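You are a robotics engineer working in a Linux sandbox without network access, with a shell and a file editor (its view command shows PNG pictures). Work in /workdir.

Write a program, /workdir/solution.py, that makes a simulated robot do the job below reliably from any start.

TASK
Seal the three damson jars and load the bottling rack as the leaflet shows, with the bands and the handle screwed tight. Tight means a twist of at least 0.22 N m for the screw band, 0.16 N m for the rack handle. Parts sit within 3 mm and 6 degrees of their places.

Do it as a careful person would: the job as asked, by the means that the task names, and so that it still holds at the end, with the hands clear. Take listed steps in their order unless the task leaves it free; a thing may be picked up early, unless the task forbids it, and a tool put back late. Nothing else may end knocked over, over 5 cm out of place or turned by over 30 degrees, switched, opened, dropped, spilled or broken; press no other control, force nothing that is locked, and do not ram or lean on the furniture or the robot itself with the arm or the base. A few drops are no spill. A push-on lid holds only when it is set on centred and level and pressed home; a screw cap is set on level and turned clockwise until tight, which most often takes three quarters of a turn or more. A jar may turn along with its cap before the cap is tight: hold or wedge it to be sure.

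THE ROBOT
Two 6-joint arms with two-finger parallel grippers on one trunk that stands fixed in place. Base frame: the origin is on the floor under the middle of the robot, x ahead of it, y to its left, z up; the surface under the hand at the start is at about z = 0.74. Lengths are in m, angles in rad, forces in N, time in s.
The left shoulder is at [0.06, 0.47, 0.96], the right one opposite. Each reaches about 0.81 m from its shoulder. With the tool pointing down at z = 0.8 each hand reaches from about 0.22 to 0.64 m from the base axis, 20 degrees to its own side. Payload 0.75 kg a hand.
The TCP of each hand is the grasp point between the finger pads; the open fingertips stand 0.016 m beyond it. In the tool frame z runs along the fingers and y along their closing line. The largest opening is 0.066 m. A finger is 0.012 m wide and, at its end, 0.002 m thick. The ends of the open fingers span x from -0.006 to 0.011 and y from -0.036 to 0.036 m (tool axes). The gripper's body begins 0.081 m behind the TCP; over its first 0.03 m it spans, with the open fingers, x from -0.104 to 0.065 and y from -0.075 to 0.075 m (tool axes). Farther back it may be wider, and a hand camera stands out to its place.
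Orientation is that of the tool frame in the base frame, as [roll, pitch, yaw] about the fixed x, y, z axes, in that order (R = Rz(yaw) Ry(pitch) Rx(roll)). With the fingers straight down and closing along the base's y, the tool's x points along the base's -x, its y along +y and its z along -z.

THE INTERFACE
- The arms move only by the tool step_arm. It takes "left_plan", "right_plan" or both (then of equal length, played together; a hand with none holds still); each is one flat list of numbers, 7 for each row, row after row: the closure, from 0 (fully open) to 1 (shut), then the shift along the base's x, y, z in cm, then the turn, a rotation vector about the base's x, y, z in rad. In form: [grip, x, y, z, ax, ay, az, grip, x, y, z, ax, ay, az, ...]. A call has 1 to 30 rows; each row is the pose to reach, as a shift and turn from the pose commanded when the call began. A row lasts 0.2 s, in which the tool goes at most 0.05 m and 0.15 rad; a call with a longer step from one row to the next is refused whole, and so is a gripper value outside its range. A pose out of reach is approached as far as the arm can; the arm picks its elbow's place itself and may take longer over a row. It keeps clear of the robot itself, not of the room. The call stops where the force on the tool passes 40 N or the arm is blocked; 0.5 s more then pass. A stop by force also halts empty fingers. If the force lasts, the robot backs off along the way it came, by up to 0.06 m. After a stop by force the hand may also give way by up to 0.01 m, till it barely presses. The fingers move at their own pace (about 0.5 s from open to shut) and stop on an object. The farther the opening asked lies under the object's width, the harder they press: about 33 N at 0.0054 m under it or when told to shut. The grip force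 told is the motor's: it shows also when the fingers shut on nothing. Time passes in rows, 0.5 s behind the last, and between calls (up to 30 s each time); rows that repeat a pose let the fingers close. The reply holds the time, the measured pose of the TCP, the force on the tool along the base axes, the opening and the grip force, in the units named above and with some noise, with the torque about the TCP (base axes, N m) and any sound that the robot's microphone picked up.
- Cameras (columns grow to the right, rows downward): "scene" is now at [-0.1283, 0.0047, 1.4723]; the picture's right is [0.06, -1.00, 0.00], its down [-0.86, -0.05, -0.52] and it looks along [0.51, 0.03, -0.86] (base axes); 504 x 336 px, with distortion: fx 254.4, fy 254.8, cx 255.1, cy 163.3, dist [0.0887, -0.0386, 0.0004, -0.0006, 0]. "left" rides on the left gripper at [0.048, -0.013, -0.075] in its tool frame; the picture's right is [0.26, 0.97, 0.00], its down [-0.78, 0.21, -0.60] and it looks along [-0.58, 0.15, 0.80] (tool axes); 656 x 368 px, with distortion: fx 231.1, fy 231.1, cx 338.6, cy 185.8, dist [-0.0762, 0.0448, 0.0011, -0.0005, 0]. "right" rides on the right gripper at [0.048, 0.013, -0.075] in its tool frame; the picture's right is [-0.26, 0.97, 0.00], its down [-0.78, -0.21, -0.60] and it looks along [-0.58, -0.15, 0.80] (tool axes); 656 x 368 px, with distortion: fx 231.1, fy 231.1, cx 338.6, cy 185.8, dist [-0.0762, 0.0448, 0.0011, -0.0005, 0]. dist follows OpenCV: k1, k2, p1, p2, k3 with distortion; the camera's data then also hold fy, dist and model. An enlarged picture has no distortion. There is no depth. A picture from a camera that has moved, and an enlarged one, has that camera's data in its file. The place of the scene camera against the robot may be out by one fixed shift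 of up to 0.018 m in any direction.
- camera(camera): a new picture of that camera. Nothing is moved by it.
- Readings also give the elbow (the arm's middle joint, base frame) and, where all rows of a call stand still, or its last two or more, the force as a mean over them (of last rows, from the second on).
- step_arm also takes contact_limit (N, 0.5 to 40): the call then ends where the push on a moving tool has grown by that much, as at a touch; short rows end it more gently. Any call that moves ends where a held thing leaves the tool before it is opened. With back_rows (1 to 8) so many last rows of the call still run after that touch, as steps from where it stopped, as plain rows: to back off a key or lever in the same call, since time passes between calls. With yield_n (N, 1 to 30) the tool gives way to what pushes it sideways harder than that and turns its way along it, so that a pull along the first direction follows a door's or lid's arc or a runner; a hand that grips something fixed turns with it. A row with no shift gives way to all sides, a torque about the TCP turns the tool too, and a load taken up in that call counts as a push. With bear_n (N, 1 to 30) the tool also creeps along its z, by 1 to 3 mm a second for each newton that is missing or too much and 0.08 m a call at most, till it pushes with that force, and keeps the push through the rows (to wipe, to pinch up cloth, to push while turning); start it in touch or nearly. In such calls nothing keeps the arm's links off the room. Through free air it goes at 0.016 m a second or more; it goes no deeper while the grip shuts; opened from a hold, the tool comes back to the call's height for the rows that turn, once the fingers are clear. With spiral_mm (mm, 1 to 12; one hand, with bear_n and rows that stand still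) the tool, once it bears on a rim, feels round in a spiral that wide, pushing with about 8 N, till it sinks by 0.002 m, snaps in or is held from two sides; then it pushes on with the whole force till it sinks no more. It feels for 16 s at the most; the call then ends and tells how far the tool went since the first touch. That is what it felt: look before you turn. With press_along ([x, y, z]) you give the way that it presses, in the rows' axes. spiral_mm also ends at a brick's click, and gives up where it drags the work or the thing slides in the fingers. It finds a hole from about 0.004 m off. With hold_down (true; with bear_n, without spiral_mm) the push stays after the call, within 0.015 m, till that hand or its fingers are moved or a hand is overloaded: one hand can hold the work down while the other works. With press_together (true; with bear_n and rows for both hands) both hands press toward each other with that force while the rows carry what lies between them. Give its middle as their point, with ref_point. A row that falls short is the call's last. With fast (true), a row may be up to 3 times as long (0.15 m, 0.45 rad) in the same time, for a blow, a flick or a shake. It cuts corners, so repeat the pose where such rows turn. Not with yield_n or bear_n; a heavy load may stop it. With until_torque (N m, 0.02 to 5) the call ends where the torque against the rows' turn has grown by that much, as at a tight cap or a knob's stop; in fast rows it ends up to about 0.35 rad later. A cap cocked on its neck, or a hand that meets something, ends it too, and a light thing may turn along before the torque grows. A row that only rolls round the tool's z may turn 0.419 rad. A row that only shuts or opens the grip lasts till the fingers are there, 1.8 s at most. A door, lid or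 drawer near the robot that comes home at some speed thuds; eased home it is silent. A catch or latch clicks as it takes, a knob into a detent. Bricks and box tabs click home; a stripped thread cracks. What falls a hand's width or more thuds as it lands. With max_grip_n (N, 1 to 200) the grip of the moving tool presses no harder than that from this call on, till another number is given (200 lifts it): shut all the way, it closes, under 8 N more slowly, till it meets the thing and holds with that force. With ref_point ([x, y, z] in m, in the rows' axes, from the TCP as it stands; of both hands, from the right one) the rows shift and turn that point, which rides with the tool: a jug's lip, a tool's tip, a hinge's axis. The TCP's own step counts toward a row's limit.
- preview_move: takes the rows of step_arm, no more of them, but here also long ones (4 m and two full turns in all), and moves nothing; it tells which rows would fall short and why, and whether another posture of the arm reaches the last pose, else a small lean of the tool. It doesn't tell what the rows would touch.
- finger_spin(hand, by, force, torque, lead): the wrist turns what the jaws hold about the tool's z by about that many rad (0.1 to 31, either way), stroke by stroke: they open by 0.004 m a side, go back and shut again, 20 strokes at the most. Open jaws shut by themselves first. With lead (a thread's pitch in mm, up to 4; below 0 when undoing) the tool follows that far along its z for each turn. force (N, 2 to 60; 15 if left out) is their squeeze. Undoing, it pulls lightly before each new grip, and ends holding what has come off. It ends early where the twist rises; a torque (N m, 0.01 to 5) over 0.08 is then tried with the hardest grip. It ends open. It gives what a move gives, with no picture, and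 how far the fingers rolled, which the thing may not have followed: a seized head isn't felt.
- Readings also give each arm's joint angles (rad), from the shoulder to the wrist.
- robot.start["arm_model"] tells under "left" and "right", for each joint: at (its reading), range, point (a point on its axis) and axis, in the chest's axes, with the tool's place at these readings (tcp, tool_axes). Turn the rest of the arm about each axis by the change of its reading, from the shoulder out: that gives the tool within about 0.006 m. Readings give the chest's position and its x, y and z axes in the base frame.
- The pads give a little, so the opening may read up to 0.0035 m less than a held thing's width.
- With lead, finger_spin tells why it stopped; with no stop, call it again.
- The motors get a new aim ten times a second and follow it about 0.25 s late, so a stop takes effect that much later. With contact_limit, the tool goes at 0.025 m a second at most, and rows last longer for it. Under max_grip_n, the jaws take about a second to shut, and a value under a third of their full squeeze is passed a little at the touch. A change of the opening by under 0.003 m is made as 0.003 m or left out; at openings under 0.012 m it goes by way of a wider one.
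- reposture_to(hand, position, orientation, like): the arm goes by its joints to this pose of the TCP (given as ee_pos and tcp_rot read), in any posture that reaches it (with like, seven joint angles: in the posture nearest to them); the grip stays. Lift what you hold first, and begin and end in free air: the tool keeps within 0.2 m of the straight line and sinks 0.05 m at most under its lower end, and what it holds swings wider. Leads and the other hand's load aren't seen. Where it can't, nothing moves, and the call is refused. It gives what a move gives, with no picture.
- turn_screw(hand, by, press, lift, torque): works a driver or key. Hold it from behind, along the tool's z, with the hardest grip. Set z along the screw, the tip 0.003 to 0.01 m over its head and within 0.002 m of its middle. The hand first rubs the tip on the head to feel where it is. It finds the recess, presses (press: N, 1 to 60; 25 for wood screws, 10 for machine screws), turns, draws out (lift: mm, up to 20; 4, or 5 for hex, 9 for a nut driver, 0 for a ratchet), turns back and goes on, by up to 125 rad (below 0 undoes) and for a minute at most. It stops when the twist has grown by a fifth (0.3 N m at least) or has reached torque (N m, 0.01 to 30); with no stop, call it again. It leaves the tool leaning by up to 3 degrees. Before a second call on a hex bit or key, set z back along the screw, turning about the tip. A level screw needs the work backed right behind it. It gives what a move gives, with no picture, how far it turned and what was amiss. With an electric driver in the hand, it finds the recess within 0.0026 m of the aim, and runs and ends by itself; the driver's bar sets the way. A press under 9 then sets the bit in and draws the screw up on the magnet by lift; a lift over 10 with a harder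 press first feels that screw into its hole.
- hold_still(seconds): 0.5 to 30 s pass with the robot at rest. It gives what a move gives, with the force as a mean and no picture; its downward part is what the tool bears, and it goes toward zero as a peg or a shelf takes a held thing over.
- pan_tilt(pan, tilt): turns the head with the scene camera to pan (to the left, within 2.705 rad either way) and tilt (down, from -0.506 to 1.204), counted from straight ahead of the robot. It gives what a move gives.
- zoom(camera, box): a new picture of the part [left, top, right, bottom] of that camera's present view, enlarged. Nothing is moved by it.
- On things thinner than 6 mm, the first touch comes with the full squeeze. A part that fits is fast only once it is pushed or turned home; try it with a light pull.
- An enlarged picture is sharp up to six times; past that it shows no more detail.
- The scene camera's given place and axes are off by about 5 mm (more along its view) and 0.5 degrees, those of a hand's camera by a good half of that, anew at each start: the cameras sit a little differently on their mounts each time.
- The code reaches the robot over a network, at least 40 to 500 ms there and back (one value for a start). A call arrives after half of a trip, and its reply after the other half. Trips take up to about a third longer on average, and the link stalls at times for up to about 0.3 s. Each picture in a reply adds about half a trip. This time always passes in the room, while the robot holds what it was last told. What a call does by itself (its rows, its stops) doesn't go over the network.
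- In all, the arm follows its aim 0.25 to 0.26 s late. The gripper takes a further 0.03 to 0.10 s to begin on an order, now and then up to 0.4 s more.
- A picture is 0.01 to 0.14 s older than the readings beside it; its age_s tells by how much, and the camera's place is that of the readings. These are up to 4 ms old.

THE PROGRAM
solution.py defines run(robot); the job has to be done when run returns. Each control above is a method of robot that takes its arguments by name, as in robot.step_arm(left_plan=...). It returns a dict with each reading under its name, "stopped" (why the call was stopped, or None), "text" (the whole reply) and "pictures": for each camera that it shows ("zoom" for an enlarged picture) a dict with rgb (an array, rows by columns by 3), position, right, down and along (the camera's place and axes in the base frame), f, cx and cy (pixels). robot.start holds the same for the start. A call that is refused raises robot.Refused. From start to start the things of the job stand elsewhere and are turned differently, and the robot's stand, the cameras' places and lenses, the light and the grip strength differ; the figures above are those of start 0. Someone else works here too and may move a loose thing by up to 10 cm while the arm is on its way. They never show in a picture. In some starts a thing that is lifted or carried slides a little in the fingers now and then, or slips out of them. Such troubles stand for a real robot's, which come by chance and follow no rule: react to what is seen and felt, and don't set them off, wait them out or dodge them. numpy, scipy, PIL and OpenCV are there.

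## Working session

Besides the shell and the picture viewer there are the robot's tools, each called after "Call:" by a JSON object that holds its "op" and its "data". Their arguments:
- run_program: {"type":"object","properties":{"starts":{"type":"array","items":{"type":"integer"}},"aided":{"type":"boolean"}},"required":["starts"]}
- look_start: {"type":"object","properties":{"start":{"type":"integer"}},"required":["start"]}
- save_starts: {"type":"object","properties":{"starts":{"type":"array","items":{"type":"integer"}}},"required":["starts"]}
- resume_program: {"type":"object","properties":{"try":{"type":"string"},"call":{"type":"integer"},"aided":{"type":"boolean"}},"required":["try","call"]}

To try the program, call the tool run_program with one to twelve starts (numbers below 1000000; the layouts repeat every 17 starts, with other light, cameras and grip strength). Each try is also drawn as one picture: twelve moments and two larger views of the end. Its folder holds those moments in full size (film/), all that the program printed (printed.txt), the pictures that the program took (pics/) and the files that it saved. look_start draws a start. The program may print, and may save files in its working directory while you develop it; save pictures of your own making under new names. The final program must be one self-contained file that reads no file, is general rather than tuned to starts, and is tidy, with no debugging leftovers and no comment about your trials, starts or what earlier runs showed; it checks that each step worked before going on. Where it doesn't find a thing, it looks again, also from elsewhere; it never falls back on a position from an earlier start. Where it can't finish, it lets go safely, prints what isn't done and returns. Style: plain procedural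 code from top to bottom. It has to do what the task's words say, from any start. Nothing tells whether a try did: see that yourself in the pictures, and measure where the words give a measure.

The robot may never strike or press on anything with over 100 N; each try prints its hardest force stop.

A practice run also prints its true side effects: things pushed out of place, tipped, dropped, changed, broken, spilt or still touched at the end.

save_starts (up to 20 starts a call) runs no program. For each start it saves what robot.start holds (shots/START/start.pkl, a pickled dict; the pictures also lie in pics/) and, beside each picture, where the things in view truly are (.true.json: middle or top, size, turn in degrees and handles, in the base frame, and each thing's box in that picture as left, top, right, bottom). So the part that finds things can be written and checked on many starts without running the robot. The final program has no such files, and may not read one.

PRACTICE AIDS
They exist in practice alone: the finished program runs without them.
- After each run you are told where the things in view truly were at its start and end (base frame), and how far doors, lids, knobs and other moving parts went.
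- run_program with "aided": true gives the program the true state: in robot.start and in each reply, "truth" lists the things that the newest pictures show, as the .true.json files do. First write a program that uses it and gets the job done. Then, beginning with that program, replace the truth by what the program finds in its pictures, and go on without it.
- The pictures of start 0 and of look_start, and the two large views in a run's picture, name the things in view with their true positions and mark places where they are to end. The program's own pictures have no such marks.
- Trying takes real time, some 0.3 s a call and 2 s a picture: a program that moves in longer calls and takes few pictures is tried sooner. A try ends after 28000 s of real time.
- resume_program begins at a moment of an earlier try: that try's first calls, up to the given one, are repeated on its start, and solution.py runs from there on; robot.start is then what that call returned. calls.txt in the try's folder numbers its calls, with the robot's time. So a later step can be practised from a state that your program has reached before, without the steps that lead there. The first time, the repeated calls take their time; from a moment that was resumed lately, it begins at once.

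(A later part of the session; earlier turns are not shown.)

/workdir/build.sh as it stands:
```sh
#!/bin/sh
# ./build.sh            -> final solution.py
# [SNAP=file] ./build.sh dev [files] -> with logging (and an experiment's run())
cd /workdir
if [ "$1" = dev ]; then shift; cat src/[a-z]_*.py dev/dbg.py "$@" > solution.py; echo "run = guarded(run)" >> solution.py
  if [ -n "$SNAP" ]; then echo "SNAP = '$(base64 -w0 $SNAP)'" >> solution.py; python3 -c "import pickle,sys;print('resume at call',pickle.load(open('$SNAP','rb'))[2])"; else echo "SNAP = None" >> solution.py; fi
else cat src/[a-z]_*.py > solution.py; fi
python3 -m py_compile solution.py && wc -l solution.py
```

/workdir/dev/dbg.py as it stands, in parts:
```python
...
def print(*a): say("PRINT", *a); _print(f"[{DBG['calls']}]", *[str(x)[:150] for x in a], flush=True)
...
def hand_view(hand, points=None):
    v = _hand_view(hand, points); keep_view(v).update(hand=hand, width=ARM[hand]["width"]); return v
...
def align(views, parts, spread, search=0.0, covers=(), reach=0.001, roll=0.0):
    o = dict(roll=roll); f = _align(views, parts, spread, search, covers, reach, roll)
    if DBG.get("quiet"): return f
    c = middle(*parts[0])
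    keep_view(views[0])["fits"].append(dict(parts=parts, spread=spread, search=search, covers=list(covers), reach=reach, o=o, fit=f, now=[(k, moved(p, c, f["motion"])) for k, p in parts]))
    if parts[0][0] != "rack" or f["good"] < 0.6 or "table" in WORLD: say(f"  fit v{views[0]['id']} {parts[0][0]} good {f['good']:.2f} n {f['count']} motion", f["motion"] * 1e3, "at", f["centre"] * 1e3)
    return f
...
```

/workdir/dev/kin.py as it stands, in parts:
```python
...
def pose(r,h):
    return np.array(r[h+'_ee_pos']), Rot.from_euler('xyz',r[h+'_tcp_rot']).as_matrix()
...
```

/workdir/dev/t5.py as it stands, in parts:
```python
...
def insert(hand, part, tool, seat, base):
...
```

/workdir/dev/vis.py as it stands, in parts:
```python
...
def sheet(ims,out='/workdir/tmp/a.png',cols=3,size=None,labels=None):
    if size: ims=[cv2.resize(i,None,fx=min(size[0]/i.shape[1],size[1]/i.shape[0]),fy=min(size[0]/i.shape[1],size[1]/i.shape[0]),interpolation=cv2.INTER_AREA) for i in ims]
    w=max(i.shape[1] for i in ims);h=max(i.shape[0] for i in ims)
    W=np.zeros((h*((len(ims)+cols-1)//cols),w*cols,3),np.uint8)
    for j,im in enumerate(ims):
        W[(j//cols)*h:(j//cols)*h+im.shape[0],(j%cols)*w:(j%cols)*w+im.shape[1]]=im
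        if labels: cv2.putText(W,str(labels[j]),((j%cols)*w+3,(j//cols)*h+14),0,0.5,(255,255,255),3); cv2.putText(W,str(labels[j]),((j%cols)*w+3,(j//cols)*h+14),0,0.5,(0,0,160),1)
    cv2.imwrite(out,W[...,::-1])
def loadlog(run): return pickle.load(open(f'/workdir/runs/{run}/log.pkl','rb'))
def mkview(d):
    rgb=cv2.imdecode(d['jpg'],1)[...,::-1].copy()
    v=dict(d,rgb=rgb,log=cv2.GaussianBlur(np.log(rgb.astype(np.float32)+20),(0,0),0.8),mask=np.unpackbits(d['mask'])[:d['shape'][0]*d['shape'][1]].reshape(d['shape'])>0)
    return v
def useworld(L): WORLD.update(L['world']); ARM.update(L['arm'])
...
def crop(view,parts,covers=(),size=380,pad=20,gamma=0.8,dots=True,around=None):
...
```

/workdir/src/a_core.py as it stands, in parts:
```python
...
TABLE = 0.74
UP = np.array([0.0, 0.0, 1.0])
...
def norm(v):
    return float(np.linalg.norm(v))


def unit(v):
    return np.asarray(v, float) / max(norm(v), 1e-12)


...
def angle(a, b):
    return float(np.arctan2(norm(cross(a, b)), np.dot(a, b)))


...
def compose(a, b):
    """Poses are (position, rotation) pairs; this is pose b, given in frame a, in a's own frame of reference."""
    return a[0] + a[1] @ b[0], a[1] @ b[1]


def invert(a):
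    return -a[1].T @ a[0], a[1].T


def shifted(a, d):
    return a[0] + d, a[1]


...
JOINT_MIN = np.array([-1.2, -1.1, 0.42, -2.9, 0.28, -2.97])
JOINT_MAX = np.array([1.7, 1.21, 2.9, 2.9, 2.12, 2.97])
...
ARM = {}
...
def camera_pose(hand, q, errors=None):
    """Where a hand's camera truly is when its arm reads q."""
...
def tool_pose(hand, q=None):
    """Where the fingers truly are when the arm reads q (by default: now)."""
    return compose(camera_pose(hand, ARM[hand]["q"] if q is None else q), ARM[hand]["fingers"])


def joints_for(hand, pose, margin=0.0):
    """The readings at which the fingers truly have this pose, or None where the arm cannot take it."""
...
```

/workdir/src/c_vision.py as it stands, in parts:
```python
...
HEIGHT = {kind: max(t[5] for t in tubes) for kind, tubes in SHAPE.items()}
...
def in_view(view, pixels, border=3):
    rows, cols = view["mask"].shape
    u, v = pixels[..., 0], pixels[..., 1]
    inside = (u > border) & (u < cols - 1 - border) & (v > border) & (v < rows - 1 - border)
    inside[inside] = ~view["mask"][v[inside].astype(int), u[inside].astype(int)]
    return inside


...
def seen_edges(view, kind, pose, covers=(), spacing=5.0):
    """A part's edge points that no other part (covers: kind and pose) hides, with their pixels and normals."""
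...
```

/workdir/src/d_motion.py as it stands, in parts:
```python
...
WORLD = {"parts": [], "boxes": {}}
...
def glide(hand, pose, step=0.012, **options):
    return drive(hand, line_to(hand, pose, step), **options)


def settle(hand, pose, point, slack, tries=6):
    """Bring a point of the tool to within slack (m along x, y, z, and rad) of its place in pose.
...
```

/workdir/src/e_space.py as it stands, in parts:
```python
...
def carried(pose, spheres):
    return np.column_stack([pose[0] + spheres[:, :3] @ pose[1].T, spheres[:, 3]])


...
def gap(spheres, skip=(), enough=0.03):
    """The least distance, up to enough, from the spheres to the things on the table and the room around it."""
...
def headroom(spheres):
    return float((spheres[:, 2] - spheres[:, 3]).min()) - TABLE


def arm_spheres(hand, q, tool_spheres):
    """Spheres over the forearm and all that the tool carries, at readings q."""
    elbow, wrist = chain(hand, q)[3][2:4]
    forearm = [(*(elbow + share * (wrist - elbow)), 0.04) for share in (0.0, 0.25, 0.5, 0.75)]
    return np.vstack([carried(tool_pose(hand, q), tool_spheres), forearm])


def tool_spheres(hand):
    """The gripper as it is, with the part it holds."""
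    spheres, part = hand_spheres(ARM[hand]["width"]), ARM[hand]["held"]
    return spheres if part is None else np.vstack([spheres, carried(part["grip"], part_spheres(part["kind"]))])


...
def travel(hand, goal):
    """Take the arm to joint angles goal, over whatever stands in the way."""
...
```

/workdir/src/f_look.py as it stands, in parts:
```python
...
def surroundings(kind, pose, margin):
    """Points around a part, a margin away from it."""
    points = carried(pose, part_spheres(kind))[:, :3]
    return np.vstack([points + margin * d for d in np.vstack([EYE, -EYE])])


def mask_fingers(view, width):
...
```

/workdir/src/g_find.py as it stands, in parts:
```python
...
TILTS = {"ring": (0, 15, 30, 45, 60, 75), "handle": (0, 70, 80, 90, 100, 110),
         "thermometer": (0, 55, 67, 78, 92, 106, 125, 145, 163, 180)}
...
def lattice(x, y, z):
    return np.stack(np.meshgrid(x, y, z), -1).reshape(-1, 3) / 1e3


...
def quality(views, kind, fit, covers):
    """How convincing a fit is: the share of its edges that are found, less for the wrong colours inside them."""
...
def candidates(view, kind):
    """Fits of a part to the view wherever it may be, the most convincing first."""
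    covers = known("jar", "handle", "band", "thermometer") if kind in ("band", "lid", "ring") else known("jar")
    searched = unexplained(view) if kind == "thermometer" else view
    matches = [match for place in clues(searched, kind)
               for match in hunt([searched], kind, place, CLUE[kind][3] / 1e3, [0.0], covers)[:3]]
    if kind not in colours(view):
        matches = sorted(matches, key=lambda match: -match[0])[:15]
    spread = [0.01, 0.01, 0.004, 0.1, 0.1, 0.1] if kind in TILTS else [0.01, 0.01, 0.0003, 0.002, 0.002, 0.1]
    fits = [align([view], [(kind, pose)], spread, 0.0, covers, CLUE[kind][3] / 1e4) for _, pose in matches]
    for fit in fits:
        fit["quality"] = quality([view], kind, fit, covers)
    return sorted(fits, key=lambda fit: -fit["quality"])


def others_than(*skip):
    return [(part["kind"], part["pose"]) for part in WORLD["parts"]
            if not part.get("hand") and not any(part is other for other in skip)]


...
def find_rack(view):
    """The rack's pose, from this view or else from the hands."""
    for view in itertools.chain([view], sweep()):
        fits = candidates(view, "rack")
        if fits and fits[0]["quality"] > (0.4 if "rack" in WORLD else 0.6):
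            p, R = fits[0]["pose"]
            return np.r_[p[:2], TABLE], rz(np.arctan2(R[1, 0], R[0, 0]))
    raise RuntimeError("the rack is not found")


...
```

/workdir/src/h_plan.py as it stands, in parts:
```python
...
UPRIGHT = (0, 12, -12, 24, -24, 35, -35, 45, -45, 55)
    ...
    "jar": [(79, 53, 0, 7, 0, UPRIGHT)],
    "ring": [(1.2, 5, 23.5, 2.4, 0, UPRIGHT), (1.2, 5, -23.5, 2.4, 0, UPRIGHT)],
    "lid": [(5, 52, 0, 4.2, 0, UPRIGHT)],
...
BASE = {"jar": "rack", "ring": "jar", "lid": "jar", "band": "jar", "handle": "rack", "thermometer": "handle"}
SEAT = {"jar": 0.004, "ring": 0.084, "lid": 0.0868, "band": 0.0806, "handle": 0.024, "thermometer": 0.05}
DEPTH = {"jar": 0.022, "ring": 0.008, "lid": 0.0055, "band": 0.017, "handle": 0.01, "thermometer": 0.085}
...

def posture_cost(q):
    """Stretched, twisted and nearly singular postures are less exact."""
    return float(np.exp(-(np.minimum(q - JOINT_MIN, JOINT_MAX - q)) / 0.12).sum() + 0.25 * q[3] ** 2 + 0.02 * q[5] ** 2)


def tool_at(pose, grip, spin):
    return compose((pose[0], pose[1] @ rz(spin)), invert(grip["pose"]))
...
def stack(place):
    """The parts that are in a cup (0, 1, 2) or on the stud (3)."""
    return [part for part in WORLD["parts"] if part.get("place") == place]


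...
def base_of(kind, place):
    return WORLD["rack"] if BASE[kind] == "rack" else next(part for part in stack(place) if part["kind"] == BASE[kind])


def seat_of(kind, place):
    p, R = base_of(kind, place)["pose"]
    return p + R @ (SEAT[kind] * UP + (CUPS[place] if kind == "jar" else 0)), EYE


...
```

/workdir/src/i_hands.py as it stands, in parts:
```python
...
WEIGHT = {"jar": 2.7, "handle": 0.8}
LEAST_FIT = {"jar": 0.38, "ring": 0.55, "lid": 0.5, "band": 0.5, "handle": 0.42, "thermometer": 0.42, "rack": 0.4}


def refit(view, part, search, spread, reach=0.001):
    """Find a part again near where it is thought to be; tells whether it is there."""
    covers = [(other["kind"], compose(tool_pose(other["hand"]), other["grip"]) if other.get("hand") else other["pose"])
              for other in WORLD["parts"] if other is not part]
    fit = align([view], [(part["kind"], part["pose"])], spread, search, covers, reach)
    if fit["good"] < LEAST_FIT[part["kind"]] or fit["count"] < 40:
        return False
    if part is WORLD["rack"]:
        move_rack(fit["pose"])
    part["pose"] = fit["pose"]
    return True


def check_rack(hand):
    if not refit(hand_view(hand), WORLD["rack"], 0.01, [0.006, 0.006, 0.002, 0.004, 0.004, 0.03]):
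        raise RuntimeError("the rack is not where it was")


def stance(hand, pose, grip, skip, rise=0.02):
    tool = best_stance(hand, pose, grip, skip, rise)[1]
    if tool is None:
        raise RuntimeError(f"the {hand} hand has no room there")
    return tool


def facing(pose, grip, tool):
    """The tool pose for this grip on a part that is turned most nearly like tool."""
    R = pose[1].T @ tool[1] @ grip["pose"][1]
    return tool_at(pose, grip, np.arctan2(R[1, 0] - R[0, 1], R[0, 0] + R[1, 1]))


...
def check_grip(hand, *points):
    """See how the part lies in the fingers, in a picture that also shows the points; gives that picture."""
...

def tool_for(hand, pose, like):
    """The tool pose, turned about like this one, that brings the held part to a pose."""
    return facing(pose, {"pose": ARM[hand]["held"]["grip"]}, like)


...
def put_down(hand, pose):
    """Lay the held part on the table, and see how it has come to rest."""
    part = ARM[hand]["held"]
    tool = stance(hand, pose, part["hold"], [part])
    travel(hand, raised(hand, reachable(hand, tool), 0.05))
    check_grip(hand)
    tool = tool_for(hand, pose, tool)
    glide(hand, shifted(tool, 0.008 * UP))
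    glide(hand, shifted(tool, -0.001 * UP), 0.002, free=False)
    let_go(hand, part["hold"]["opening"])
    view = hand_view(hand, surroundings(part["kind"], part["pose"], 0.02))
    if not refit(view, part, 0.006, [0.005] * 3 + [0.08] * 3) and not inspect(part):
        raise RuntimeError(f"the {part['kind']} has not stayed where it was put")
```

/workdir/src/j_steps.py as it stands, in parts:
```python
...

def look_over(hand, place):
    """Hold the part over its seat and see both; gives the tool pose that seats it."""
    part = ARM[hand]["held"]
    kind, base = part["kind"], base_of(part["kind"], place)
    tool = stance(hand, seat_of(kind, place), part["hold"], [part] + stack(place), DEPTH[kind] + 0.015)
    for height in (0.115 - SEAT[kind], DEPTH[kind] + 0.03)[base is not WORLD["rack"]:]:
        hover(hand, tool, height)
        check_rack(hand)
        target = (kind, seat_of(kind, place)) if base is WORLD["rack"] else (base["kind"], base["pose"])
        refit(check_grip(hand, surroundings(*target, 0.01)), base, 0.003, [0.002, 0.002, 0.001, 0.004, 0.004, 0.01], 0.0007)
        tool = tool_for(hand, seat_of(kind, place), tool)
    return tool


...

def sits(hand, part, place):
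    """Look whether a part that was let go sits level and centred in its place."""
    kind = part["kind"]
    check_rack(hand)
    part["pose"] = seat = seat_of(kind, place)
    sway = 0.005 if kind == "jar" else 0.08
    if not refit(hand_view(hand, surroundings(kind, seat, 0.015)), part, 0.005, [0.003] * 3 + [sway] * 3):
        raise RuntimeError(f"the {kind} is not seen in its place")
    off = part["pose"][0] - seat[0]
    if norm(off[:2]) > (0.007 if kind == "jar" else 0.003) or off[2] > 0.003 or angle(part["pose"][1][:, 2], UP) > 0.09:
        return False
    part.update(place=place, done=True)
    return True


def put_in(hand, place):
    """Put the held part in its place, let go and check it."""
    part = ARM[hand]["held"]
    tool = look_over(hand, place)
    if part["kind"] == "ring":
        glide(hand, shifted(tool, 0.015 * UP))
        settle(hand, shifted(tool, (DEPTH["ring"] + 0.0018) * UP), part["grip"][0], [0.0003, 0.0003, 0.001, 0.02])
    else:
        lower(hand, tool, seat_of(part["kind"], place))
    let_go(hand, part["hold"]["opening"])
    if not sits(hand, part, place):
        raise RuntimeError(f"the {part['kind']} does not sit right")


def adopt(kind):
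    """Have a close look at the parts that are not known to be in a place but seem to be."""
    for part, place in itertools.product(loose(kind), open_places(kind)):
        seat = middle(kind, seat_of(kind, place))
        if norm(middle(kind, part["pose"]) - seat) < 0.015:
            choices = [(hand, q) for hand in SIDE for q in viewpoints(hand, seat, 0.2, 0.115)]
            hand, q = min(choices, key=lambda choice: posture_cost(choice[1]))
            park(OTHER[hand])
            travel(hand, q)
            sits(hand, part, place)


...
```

```bash
cd /workdir && cat > tmp/ed.py <<'EOF'
def sub(f,a,b):
    f='/workdir/'+(f if '/' in f else 'src/'+f)
    s=open(f).read(); assert s.count(a)==1,(f,a,s.count(a)); open(f,'w').write(s.replace(a,b))
def fun(f,name,b):
    """replace a whole top-level function"""
    import re
    f='/workdir/'+(f if '/' in f else 'src/'+f); s=open(f).read()
    m=re.search(r'^def '+name+r'\(.*?(?=^\n\n(?=\S)|\Z)',s,re.S|re.M); assert m,(f,name)
    open(f,'w').write(s[:m.start()]+(b.strip('\n')+'\n' if b.strip() else '')+s[m.end()+(0 if b.strip() else 2):])
EOF
python3 - <<'EOF'
exec(open('/workdir/tmp/ed.py').read())
sub('h_plan.py','''"ring": [(1.2, 5, 23.5, 2.4, 0, UPRIGHT), (1.2, 5, -23.5, 2.4, 0, UPRIGHT)],''','''"ring": [(1.2, 5, 23.5, 4.4, 0, UPRIGHT), (1.2, 5, -23.5, 4.4, 0, UPRIGHT)],''')
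fun('h_plan.py','posture_cost','''
def posture_cost(q):
    """Stretched, twisted and nearly singular postures are less exact."""
    limits = np.exp(-(np.minimum(q - JOINT_MIN, JOINT_MAX - q)) / 0.12).sum()
    return float(limits + 2 * np.exp((JOINT_MIN[2] - q[2]) / 0.3) + 0.25 * q[3] ** 2 + 0.02 * q[5] ** 2)
''')
sub('i_hands.py','"ring": 0.55, "lid": 0.5, "band": 0.5','"ring": 0.45, "lid": 0.45, "band": 0.45')
fun('i_hands.py','refit','''
def covers_of(parts):
    """All parts but these, where they now are."""
    return [(other["kind"], compose(tool_pose(other["hand"]), other["grip"]) if other.get("hand") else other["pose"])
            for other in WORLD["parts"] if not any(other is part for part in parts)]


def refit(view, parts, search, spread, reach=0.001):
    """Find parts, which move as one, again near where they are thought to be; tells whether they are there."""
    fit = align([view], [(part["kind"], part["pose"]) for part in parts], spread, search, covers_of(parts), reach)
    if fit["good"] < LEAST_FIT[parts[0]["kind"]] or fit["count"] < 40:
        return False
    change = compose(fit["pose"], invert(parts[0]["pose"]))
    for part in [part for part in WORLD["parts"] if part.get("done")] if parts[0] is WORLD["rack"] else parts:
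        part["pose"] = compose(change, part["pose"])
    return True


def in_sight(hand, q, kind, pose, near):
    """The share of a part's edges within 5 cm of a point that a hand's camera would see at readings q."""
    arm = ARM[hand]
    view = dict(arm["lens"], pose=camera_pose(hand, q), tool=tool_pose(hand, q), mask=np.zeros(arm["lens"]["rgb"].shape[:2], bool))
    mask_fingers(view, arm["width"])
    held = [(arm["held"]["kind"], compose(view["tool"], arm["held"]["grip"]))] if arm["held"] else []
    covers = [other for other in others_than() if other[1] is not pose]
    every, (P, pixels, _) = seen_edges(view, kind, pose)[0], seen_edges(view, kind, pose, held + covers)
    seen = P[in_view(view, pixels, 12)]
    return (np.linalg.norm(seen - near, axis=1) < 0.05).sum() / ((np.linalg.norm(every - near, axis=1) < 0.05).sum() + 1)


def look_from(hand, tool, rises, part, near):
    """Take the tool over a pose, by one of the rises, to where its camera has the best view of a part near a point."""
    spheres, choices = tool_spheres(hand), []
    for offset in lattice(np.arange(-60, 61, 20), np.arange(-60, 61, 20), 1e3 * np.array(rises)):
        q = joints_for(hand, shifted(tool, offset), 0.02)
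        if q is not None and norm(offset[:2]) < 0.065 and gap(arm_spheres(hand, q, spheres)) > 0.008:
            steep = unit(camera_pose(hand, q)[0] - near)[2]
            choices.append((in_sight(hand, q, part["kind"], part["pose"], near) + 0.5 * min(steep, 0.85) - 2 * norm(offset)
                            - 0.05 * posture_cost(q), q))
    if not choices:
        raise RuntimeError(f"the {hand} arm cannot get over the {part['kind']}")
    travel(hand, max(choices, key=lambda choice: choice[0])[1])
''')
fun('i_hands.py','check_rack','')
s=open('/workdir/src/i_hands.py').read().replace("refit(view, part,","refit(view, [part],"); open('/workdir/src/i_hands.py','w').write(s)
fun('i_hands.py','tool_for','''
def tool_for(hand, pose, like, skip):
    """The tool pose, turned about like this one if it can be, that brings the held part to a pose."""
    part = ARM[hand]["held"]
    grip = dict(part["hold"], pose=part["grip"])
    tool = facing(pose, grip, like)
    return tool if joints_for(hand, tool, 0.01) is not None else stance(hand, pose, grip, skip)
''')
sub('i_hands.py',"tool = tool_for(hand, pose, tool)","tool = tool_for(hand, pose, tool, [part])")
fun('j_steps.py','hover','')
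fun('j_steps.py','look_over','''
def bases(kind, place):
    """The parts that a part of this kind is put on; they move as one."""
    return [WORLD["rack"]] if BASE[kind] == "rack" else [part for part in stack(place) if part["kind"] != kind]


def look_over(hand, place):
    """Hold the part over its seat and see both; gives the tool pose that seats it."""
    part = ARM[hand]["held"]
    kind, under, skip = part["kind"], bases(part["kind"], place), [part] + stack(place)
    tool = stance(hand, seat_of(kind, place), part["hold"], skip, DEPTH[kind] + 0.015)
    stations = [(DEPTH[kind] + np.array([0.018, 0.035, 0.055]), 0.003 if BASE[kind] == "rack" else 0.008)]
    if BASE[kind] == "rack":
        stations.insert(0, (np.array([0.11, 0.13]) - SEAT[kind], 0.012))
    for rises, search in stations:
        p, R = seat_of(kind, place)
        look_from(hand, tool, rises, under[0], p + min(DEPTH[kind], 0.085) * UP)
        around = surroundings(under[0]["kind"], under[0]["pose"], search + 0.003)
        view = check_grip(hand, around[np.linalg.norm(around - p, axis=1) < 0.11])
        if not refit(view, under, search, [0.004, 0.004, 0.0015, 0.004, 0.004, 0.02], 0.0007):
            raise RuntimeError(f"the {under[0]['kind']} is not where it was")
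        tool = tool_for(hand, seat_of(kind, place), tool, skip)
    return tool
''')
fun('j_steps.py','sits','''
def sits(hand, part, place):
    """Look whether a part that was let go sits level and centred in its place."""
    kind = part["kind"]
    part["pose"] = seat = seat_of(kind, place)
    top = seat[0] + HEIGHT[kind] * UP
    if in_sight(hand, ARM[hand]["q"], kind, seat, top) < 0.75:
        look_from(hand, tool_pose(hand), (0.0, 0.025), part, top)
    sway = 0.005 if kind == "jar" else 0.08
    if not refit(hand_view(hand, surroundings(kind, seat, 0.015)), [part], 0.006, [0.003] * 3 + [sway] * 3):
        raise RuntimeError(f"the {kind} is not seen in its place")
    off = part["pose"][0] - seat[0]
    if norm(off[:2]) > (0.007 if kind == "jar" else 0.004) or off[2] > 0.0035 or angle(part["pose"][1][:, 2], UP) > 0.09:
        return False
    part.update(place=place, done=True)
    return True
''')
sub('j_steps.py','''        glide(hand, shifted(tool, 0.015 * UP))
        settle(hand, shifted(tool, (DEPTH["ring"] + 0.0018) * UP), part["grip"][0], [0.0003, 0.0003, 0.001, 0.02])
''','''        lip = base_of("ring", place)["pose"][0][2] + HEIGHT["jar"]
        tool = shifted(tool, (lip + 0.0007 - TABLE - headroom(carried(tool, tool_spheres(hand)))) * UP)
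        glide(hand, shifted(tool, 0.006 * UP))
        settle(hand, tool, part["grip"][0], [0.0003, 0.0003, 0.0015, 0.02])
''')
EOF
./build.sh dev && grep -n "check_rack\|move_rack\|hover" src/*.py dev/dbg.py
```

```text
2202 solution.py
src/g_find.py:333:def move_rack(pose):
src/g_find.py:362:        move_rack((p, max((R @ rz(k * 2 * np.pi / 3) for k in range(3)), key=lambda R: R[:, 0] @ rack["pose"][1][:, 0])))
```

```bash
cd /workdir && cat tmp/v5.py && python3 tmp/v5.py 024_start85 0 1100
```

```text
# v5.py RUN id,id,... [size] : whole views with fits
exec(open('/workdir/dev/vis.py').read())
ims=[];lab=[]; size=int(sys.argv[-1]) if sys.argv[-1].isdigit() and len(sys.argv)%2==0 else 520
for run,ids in zip(sys.argv[1::2],sys.argv[2::2]):
  L=loadlog(findrun(run))
  for i in map(int,ids.split(',')):
    d=L['views'][i]; v=mkview(d); im=((v['rgb']/255.)**.75*255); im[v['mask']]+=(0,0,25); im=np.clip(im,0,255).astype(np.uint8); k=size/im.shape[1]; im=cv2.resize(im,None,fx=k,fy=k,interpolation=cv2.INTER_CUBIC if k>1 else cv2.INTER_AREA)
    for j,f in enumerate(d['fits']):
        for kind,pose in f['now']:
            p=seen_edges(v,kind,pose,f['covers'])[1]
            for u in ((p+.5)*k)[in_view(v,p)].astype(int): cv2.circle(im,(int(u[0]),int(u[1])),int(size>700),[(0,255,255),(255,255,0),(255,0,255)][j%3],-1)
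    ims.append(im); lab.append(f"v{i} "+" ".join(f"{f['parts'][0][0]} {f['fit']['good']:.2f}" for f in d['fits']))
sheet(ims,cols=min(len(ims),1600//size),labels=lab)
```

View /workdir/tmp/a.png

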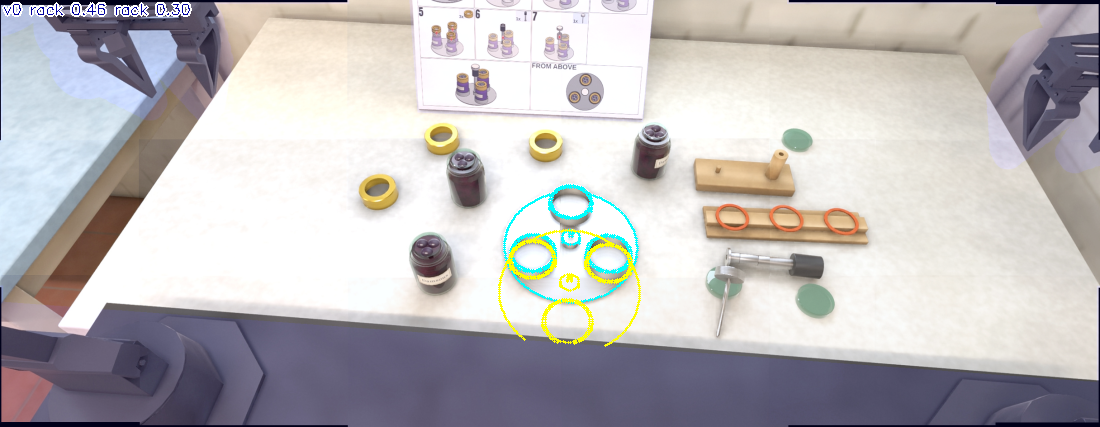

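```bash
cd /workdir && cat > tmp/v6.py <<'EOF'
exec(open('/workdir/dev/vis.py').read())
L=loadlog('024_start85'); useworld(L); d=L['views'][0]; v=mkview(d)
pose=d['fits'][0]['now'][0][1]; ims=[crop(v,[('rack',pose)],size=520,gamma=2.0,dots=False),crop(v,[('rack',pose)],size=520,gamma=2.0)]
for sp in ([0.01,0.01,0.0003,0.002,0.002,0.1],[0.01,0.01,0.012,0.009,0.009,0.1]):
    f=align([v],[('rack',pose)],sp,0,(),0.005); print(f['good'],f['count'],f['motion']*1e3,quality([v],'rack',f,[]))
ims.append(crop(v,[('rack',f['pose'])],size=520,gamma=2.0)); sheet(ims)
print(len(L['views']),[(x['id'],[round(f['fit']['good'],2) for f in x['fits']]) for x in L['views']])
EOF
python3 tmp/v6.py; cat runs/024_start85/debug.txt | cut -c1-150 | head -30
```

```text
0.45405243987179533 588 [-0.01 -0.03  0.06 -0.67 -0.4  -0.76] 0.45405243987179533
0.8006037384321542 597 [ -6.74   0.43  12.71   3.68  -1.94 -17.35] 0.8006037384321542
13 [(0, [0.46, 0.3]), (1, []), (2, [0.23, 0.19]), (3, [0.3, 0.23]), (4, [0.15, 0.11]), (5, [0.26, 0.1]), (6, [0.29, 0.25]), (7, [0.57, 0.29]), (8, [0.32, 0.15]), (9, []), (10, [0.22, 0.17]), (11, [0.26, 0.23]), (12, [0.1, 0.09])]
[24]   cand v0 rack 0.46@[389, 23, 757] 0.30@[308, 20, 757]
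[26]   cand v1 rack 
[28]   cand v2 rack 0.23@[325, 147, 757] 0.19@[163, 385, 757]
[31]   cand v3 rack 0.30@[383, 11, 757] 0.23@[307, 22, 757]
[33]   cand v4 rack 0.15@[408, -385, 757] 0.09@[385, -370, 757]
[36]   cand v5 rack 0.18@[484, 317, 757] 0.09@[491, 394, 757]
[38]   cand v6 rack 0.28@[525, 145, 757] 0.25@[472, 128, 757]
[41]   cand v7 rack 0.57@[384, 35, 757] 0.29@[489, -17, 757]
[43]   cand v8 rack 0.25@[329, -231, 757] 0.12@[495, -435, 757]
[46]   cand v9 rack 
[48]   cand v10 rack 0.22@[648, 271, 757] 0.17@[617, 217, 757]
[51]   cand v11 rack 0.24@[634, 108, 757] 0.22@[611, -39, 757]
[53]   cand v12 rack 0.09@[600, -299, 757] 0.09@[570, -355, 757]
[53] PRINT Giving up: the rack is not found. Not done: jar, ring, lid, band, handle, thermometer.
[54] snap end
[54] PRINT done  t 85.7 real 80 cpu 12 pictures 13
```

View /workdir/tmp/a.png

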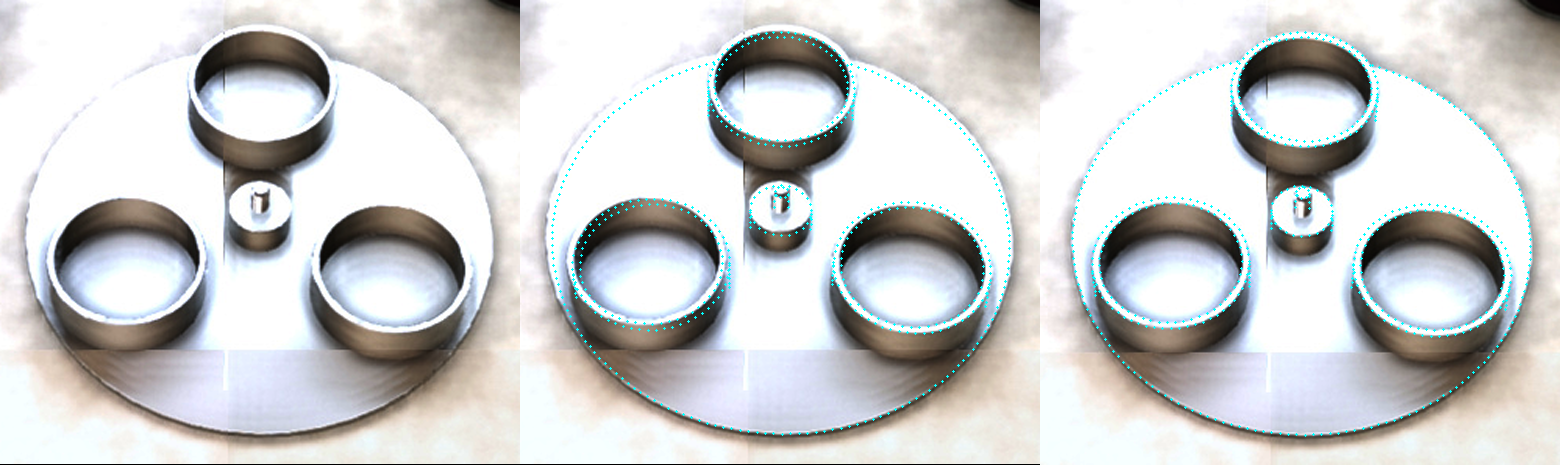

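```bash
cd /workdir && python3 - <<'EOF'
exec(open('/workdir/tmp/ed.py').read())
sub('g_find.py','''    spread = [0.01, 0.01, 0.004, 0.1, 0.1, 0.1] if kind in TILTS else [0.01, 0.01, 0.0003, 0.002, 0.002, 0.1]
''','''    height, sway = (0.004, 0.1) if kind in TILTS else (0.012, 0.03) if kind == "rack" else (0.0003, 0.002)
    spread = [0.01, 0.01, height, sway, sway, 0.1]
''')
sub('g_find.py','''(0.4 if "rack" in WORLD else 0.6)''','''(0.4 if "rack" in WORLD else 0.5)''')
EOF
./build.sh dev
```

```text
2203 solution.py
```

Call:
{"op": "run_program", "data": {"starts": [85,95,92], "aided": true}}

```text
start 85: the program ran to its end; ended at 1424 s after 788 calls; force stops 0; side effects: none; picture: runs/029_start85/film.png
truly, at the start (base frame, m): bottling rack middle [0.381, 0.033, 0.757], turned -87.0 degrees; damson jar middle [0.3, 0.225, 0.786], turned -71.0 degrees; rubber ring middle [0.44, -0.219, 0.759], turned -88.0 degrees; glass lid middle [0.327, -0.197, 0.745], turned 22.0 degrees; damson jar middle [0.549, -0.091, 0.786], turned -31.0 degrees; rubber ring middle [0.444, -0.304, 0.759], turned -88.0 degrees; glass lid middle [0.308, -0.326, 0.745], turned -114.0 degrees; damson jar middle [0.463, 0.206, 0.786], turned 41.0 degrees; rubber ring middle [0.446, -0.389, 0.759], turned -88.0 degrees; glass lid middle [0.637, -0.36, 0.745], turned 142.0 degrees; bottling thermometer middle [0.285, -0.191, 0.757], turned 74.0 degrees; screw band middle [0.449, 0.353, 0.751], turned -97.0 degrees; screw band middle [0.578, 0.274, 0.751], turned 77.0 degrees; screw band middle [0.578, 0.089, 0.751], turned -175.0 degrees; rack handle middle [0.362, -0.271, 0.756], turned 177.0 degrees; ring rest middle [0.443, -0.304, 0.749], turned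 -88.0 degrees
truly, at the end (base frame, m): bottling rack middle [0.381, 0.034, 0.757], turned -88.0 degrees; damson jar middle [0.347, 0.09, 0.79], turned 106.0 degrees; rubber ring middle [0.351, -0.023, 0.829], turned 161.0 degrees; glass lid middle [0.447, 0.037, 0.836], turned 103.0 degrees; damson jar middle [0.351, -0.024, 0.79], turned -140.0 degrees; rubber ring middle [0.346, 0.09, 0.829], turned -155.0 degrees; glass lid middle [0.351, -0.023, 0.836], turned 1.0 degrees; damson jar middle [0.446, 0.038, 0.79], turned -163.0 degrees; rubber ring middle [0.447, 0.037, 0.829], turned -162.0 degrees; glass lid middle [0.347, 0.09, 0.836], turned -14.0 degrees; bottling thermometer middle [0.473, -0.122, 0.753], turned -93.0 degrees; screw band middle [0.347, 0.09, 0.831], turned -46.0 degrees; screw band middle [0.351, -0.024, 0.831], turned 154.0 degrees; screw band middle [0.446, 0.038, 0.831], turned -131.0 degrees; rack handle middle [0.325, -0.211, 0.756], turned -178.0 degrees; ring rest middle [0.443, -0.304, 0.749], turned -88.0 degrees
[692] Trying again: the rack is not where it was.
[735] Trying again: the rack is not where it was.
[777] Giving up: the rack is not where it was. Not done: handle, thermometer.
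[788] done jjjBBBlllrrr t 1423.7 real 2417 cpu 120 pictures 111

start 95: the program ran to its end; ended at 494 s after 282 calls; force stops 0; side effects: none; picture: runs/029_start95/film.png
truly, at the start (base frame, m): bottling rack middle [0.351, 0.141, 0.757], turned -91.0 degrees; damson jar middle [0.27, 0.305, 0.786], turned -128.0 degrees; rubber ring middle [0.355, -0.051, 0.759], turned -90.0 degrees; glass lid middle [0.261, -0.078, 0.745], turned -132.0 degrees; damson jar middle [0.538, 0.172, 0.786], turned 25.0 degrees; rubber ring middle [0.354, -0.136, 0.759], turned -90.0 degrees; glass lid middle [0.65, -0.128, 0.745], turned -58.0 degrees; damson jar middle [0.285, 0.456, 0.786], turned -89.0 degrees; rubber ring middle [0.354, -0.221, 0.759], turned -90.0 degrees; glass lid middle [0.312, -0.379, 0.745], turned -99.0 degrees; bottling thermometer middle [0.563, 0.061, 0.762], turned -155.0 degrees; screw band middle [0.26, 0.585, 0.751], turned -161.0 degrees; screw band middle [0.39, 0.507, 0.751], turned -36.0 degrees; screw band middle [0.4, 0.364, 0.751], turned -74.0 degrees; rack handle middle [0.43, -0.265, 0.756], turned 163.0 degrees; ring rest middle [0.354, -0.136, 0.749], turned -90.0 degrees
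truly, at the end (base frame, m): bottling rack middle [0.351, 0.141, 0.757], turned -91.0 degrees; damson jar middle [0.316, 0.086, 0.79], turned -159.0 degrees; rubber ring middle [0.32, 0.198, 0.829], turned 48.0 degrees; glass lid middle [0.261, -0.078, 0.745], turned -132.0 degrees; damson jar middle [0.417, 0.141, 0.79], turned 11.0 degrees; rubber ring middle [0.418, 0.142, 0.834], turned -146.0 degrees; glass lid middle [0.65, -0.128, 0.745], turned -58.0 degrees; damson jar middle [0.32, 0.198, 0.79], turned -135.0 degrees; rubber ring middle [0.316, 0.086, 0.829], turned 42.0 degrees; glass lid middle [0.312, -0.379, 0.745], turned -99.0 degrees; bottling thermometer middle [0.563, 0.061, 0.762], turned -155.0 degrees; screw band middle [0.26, 0.585, 0.751], turned -161.0 degrees; screw band middle [0.39, 0.507, 0.751], turned -36.0 degrees; screw band middle [0.4, 0.364, 0.751], turned -74.0 degrees; rack handle middle [0.43, -0.265, 0.756], turned 163.0 degrees
[193] Trying again: the ring is not seen in its place.
[260] Trying again: the ring cannot be reached.
[280] Giving up: the ring cannot be reached. Not done: ring, lid, band, handle, thermometer.
[282] done jjjrr t 494.4 real 593 cpu 81 pictures 52

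start 92: the program ran to its end; ended at 604 s after 339 calls; force stops 0; side effects: none; picture: runs/029_start92/film.png
truly, at the start (base frame, m): bottling rack middle [0.444, 0.119, 0.757], turned 91.0 degrees; damson jar middle [0.615, 0.222, 0.786], turned 53.0 degrees; rubber ring middle [0.43, -0.049, 0.759], turned -87.0 degrees; glass lid middle [0.292, -0.106, 0.745], turned 147.0 degrees; damson jar middle [0.452, 0.567, 0.786], turned -3.0 degrees; rubber ring middle [0.435, -0.134, 0.759], turned -87.0 degrees; glass lid middle [0.434, -0.368, 0.745], turned -85.0 degrees; damson jar middle [0.482, 0.44, 0.786], turned 81.0 degrees; rubber ring middle [0.44, -0.219, 0.759], turned -87.0 degrees; glass lid middle [0.65, -0.284, 0.745], turned -12.0 degrees; bottling thermometer middle [0.558, -0.072, 0.762], turned 142.0 degrees; screw band middle [0.397, 0.482, 0.751], turned 173.0 degrees; screw band middle [0.311, 0.296, 0.751], turned 19.0 degrees; screw band middle [0.594, 0.478, 0.751], turned -83.0 degrees; rack handle middle [0.654, -0.113, 0.756], turned 25.0 degrees; ring rest middle [0.435, -0.134, 0.749], turned -87.0 degrees
truly, at the end (base frame, m): bottling rack middle [0.444, 0.119, 0.757], turned 90.0 degrees; damson jar middle [0.478, 0.061, 0.79], turned 38.0 degrees; rubber ring middle [0.43, -0.049, 0.759], turned -87.0 degrees; glass lid middle [0.292, -0.106, 0.745], turned 147.0 degrees; damson jar middle [0.477, 0.176, 0.79], turned -46.0 degrees; rubber ring middle [0.435, -0.134, 0.759], turned -87.0 degrees; glass lid middle [0.434, -0.368, 0.745], turned -85.0 degrees; damson jar middle [0.328, 0.225, 0.786], turned 34.0 degrees; rubber ring middle [0.44, -0.219, 0.759], turned -87.0 degrees; glass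 lid middle [0.65, -0.284, 0.745], turned -12.0 degrees; bottling thermometer middle [0.558, -0.072, 0.762], turned 142.0 degrees; screw band middle [0.397, 0.482, 0.751], turned 173.0 degrees; screw band middle [0.311, 0.296, 0.751], turned 19.0 degrees; screw band middle [0.594, 0.478, 0.751], turned -83.0 degrees; rack handle middle [0.654, -0.113, 0.756], turned 25.0 degrees
[246] Trying again: the jar does not go into its place.
[281] Trying again: the left arm was stopped: stopped in row 9 (left hand): the held thing left the tool; the commanded pose is now the measured one.
[335] Giving up: the left arm was stopped: stopped in row 7 (left hand): the held thing left the tool; the commanded pose is now the measured one. Not done:
[339] done jj t 603.7 real 736 cpu 74 pictures 43
```

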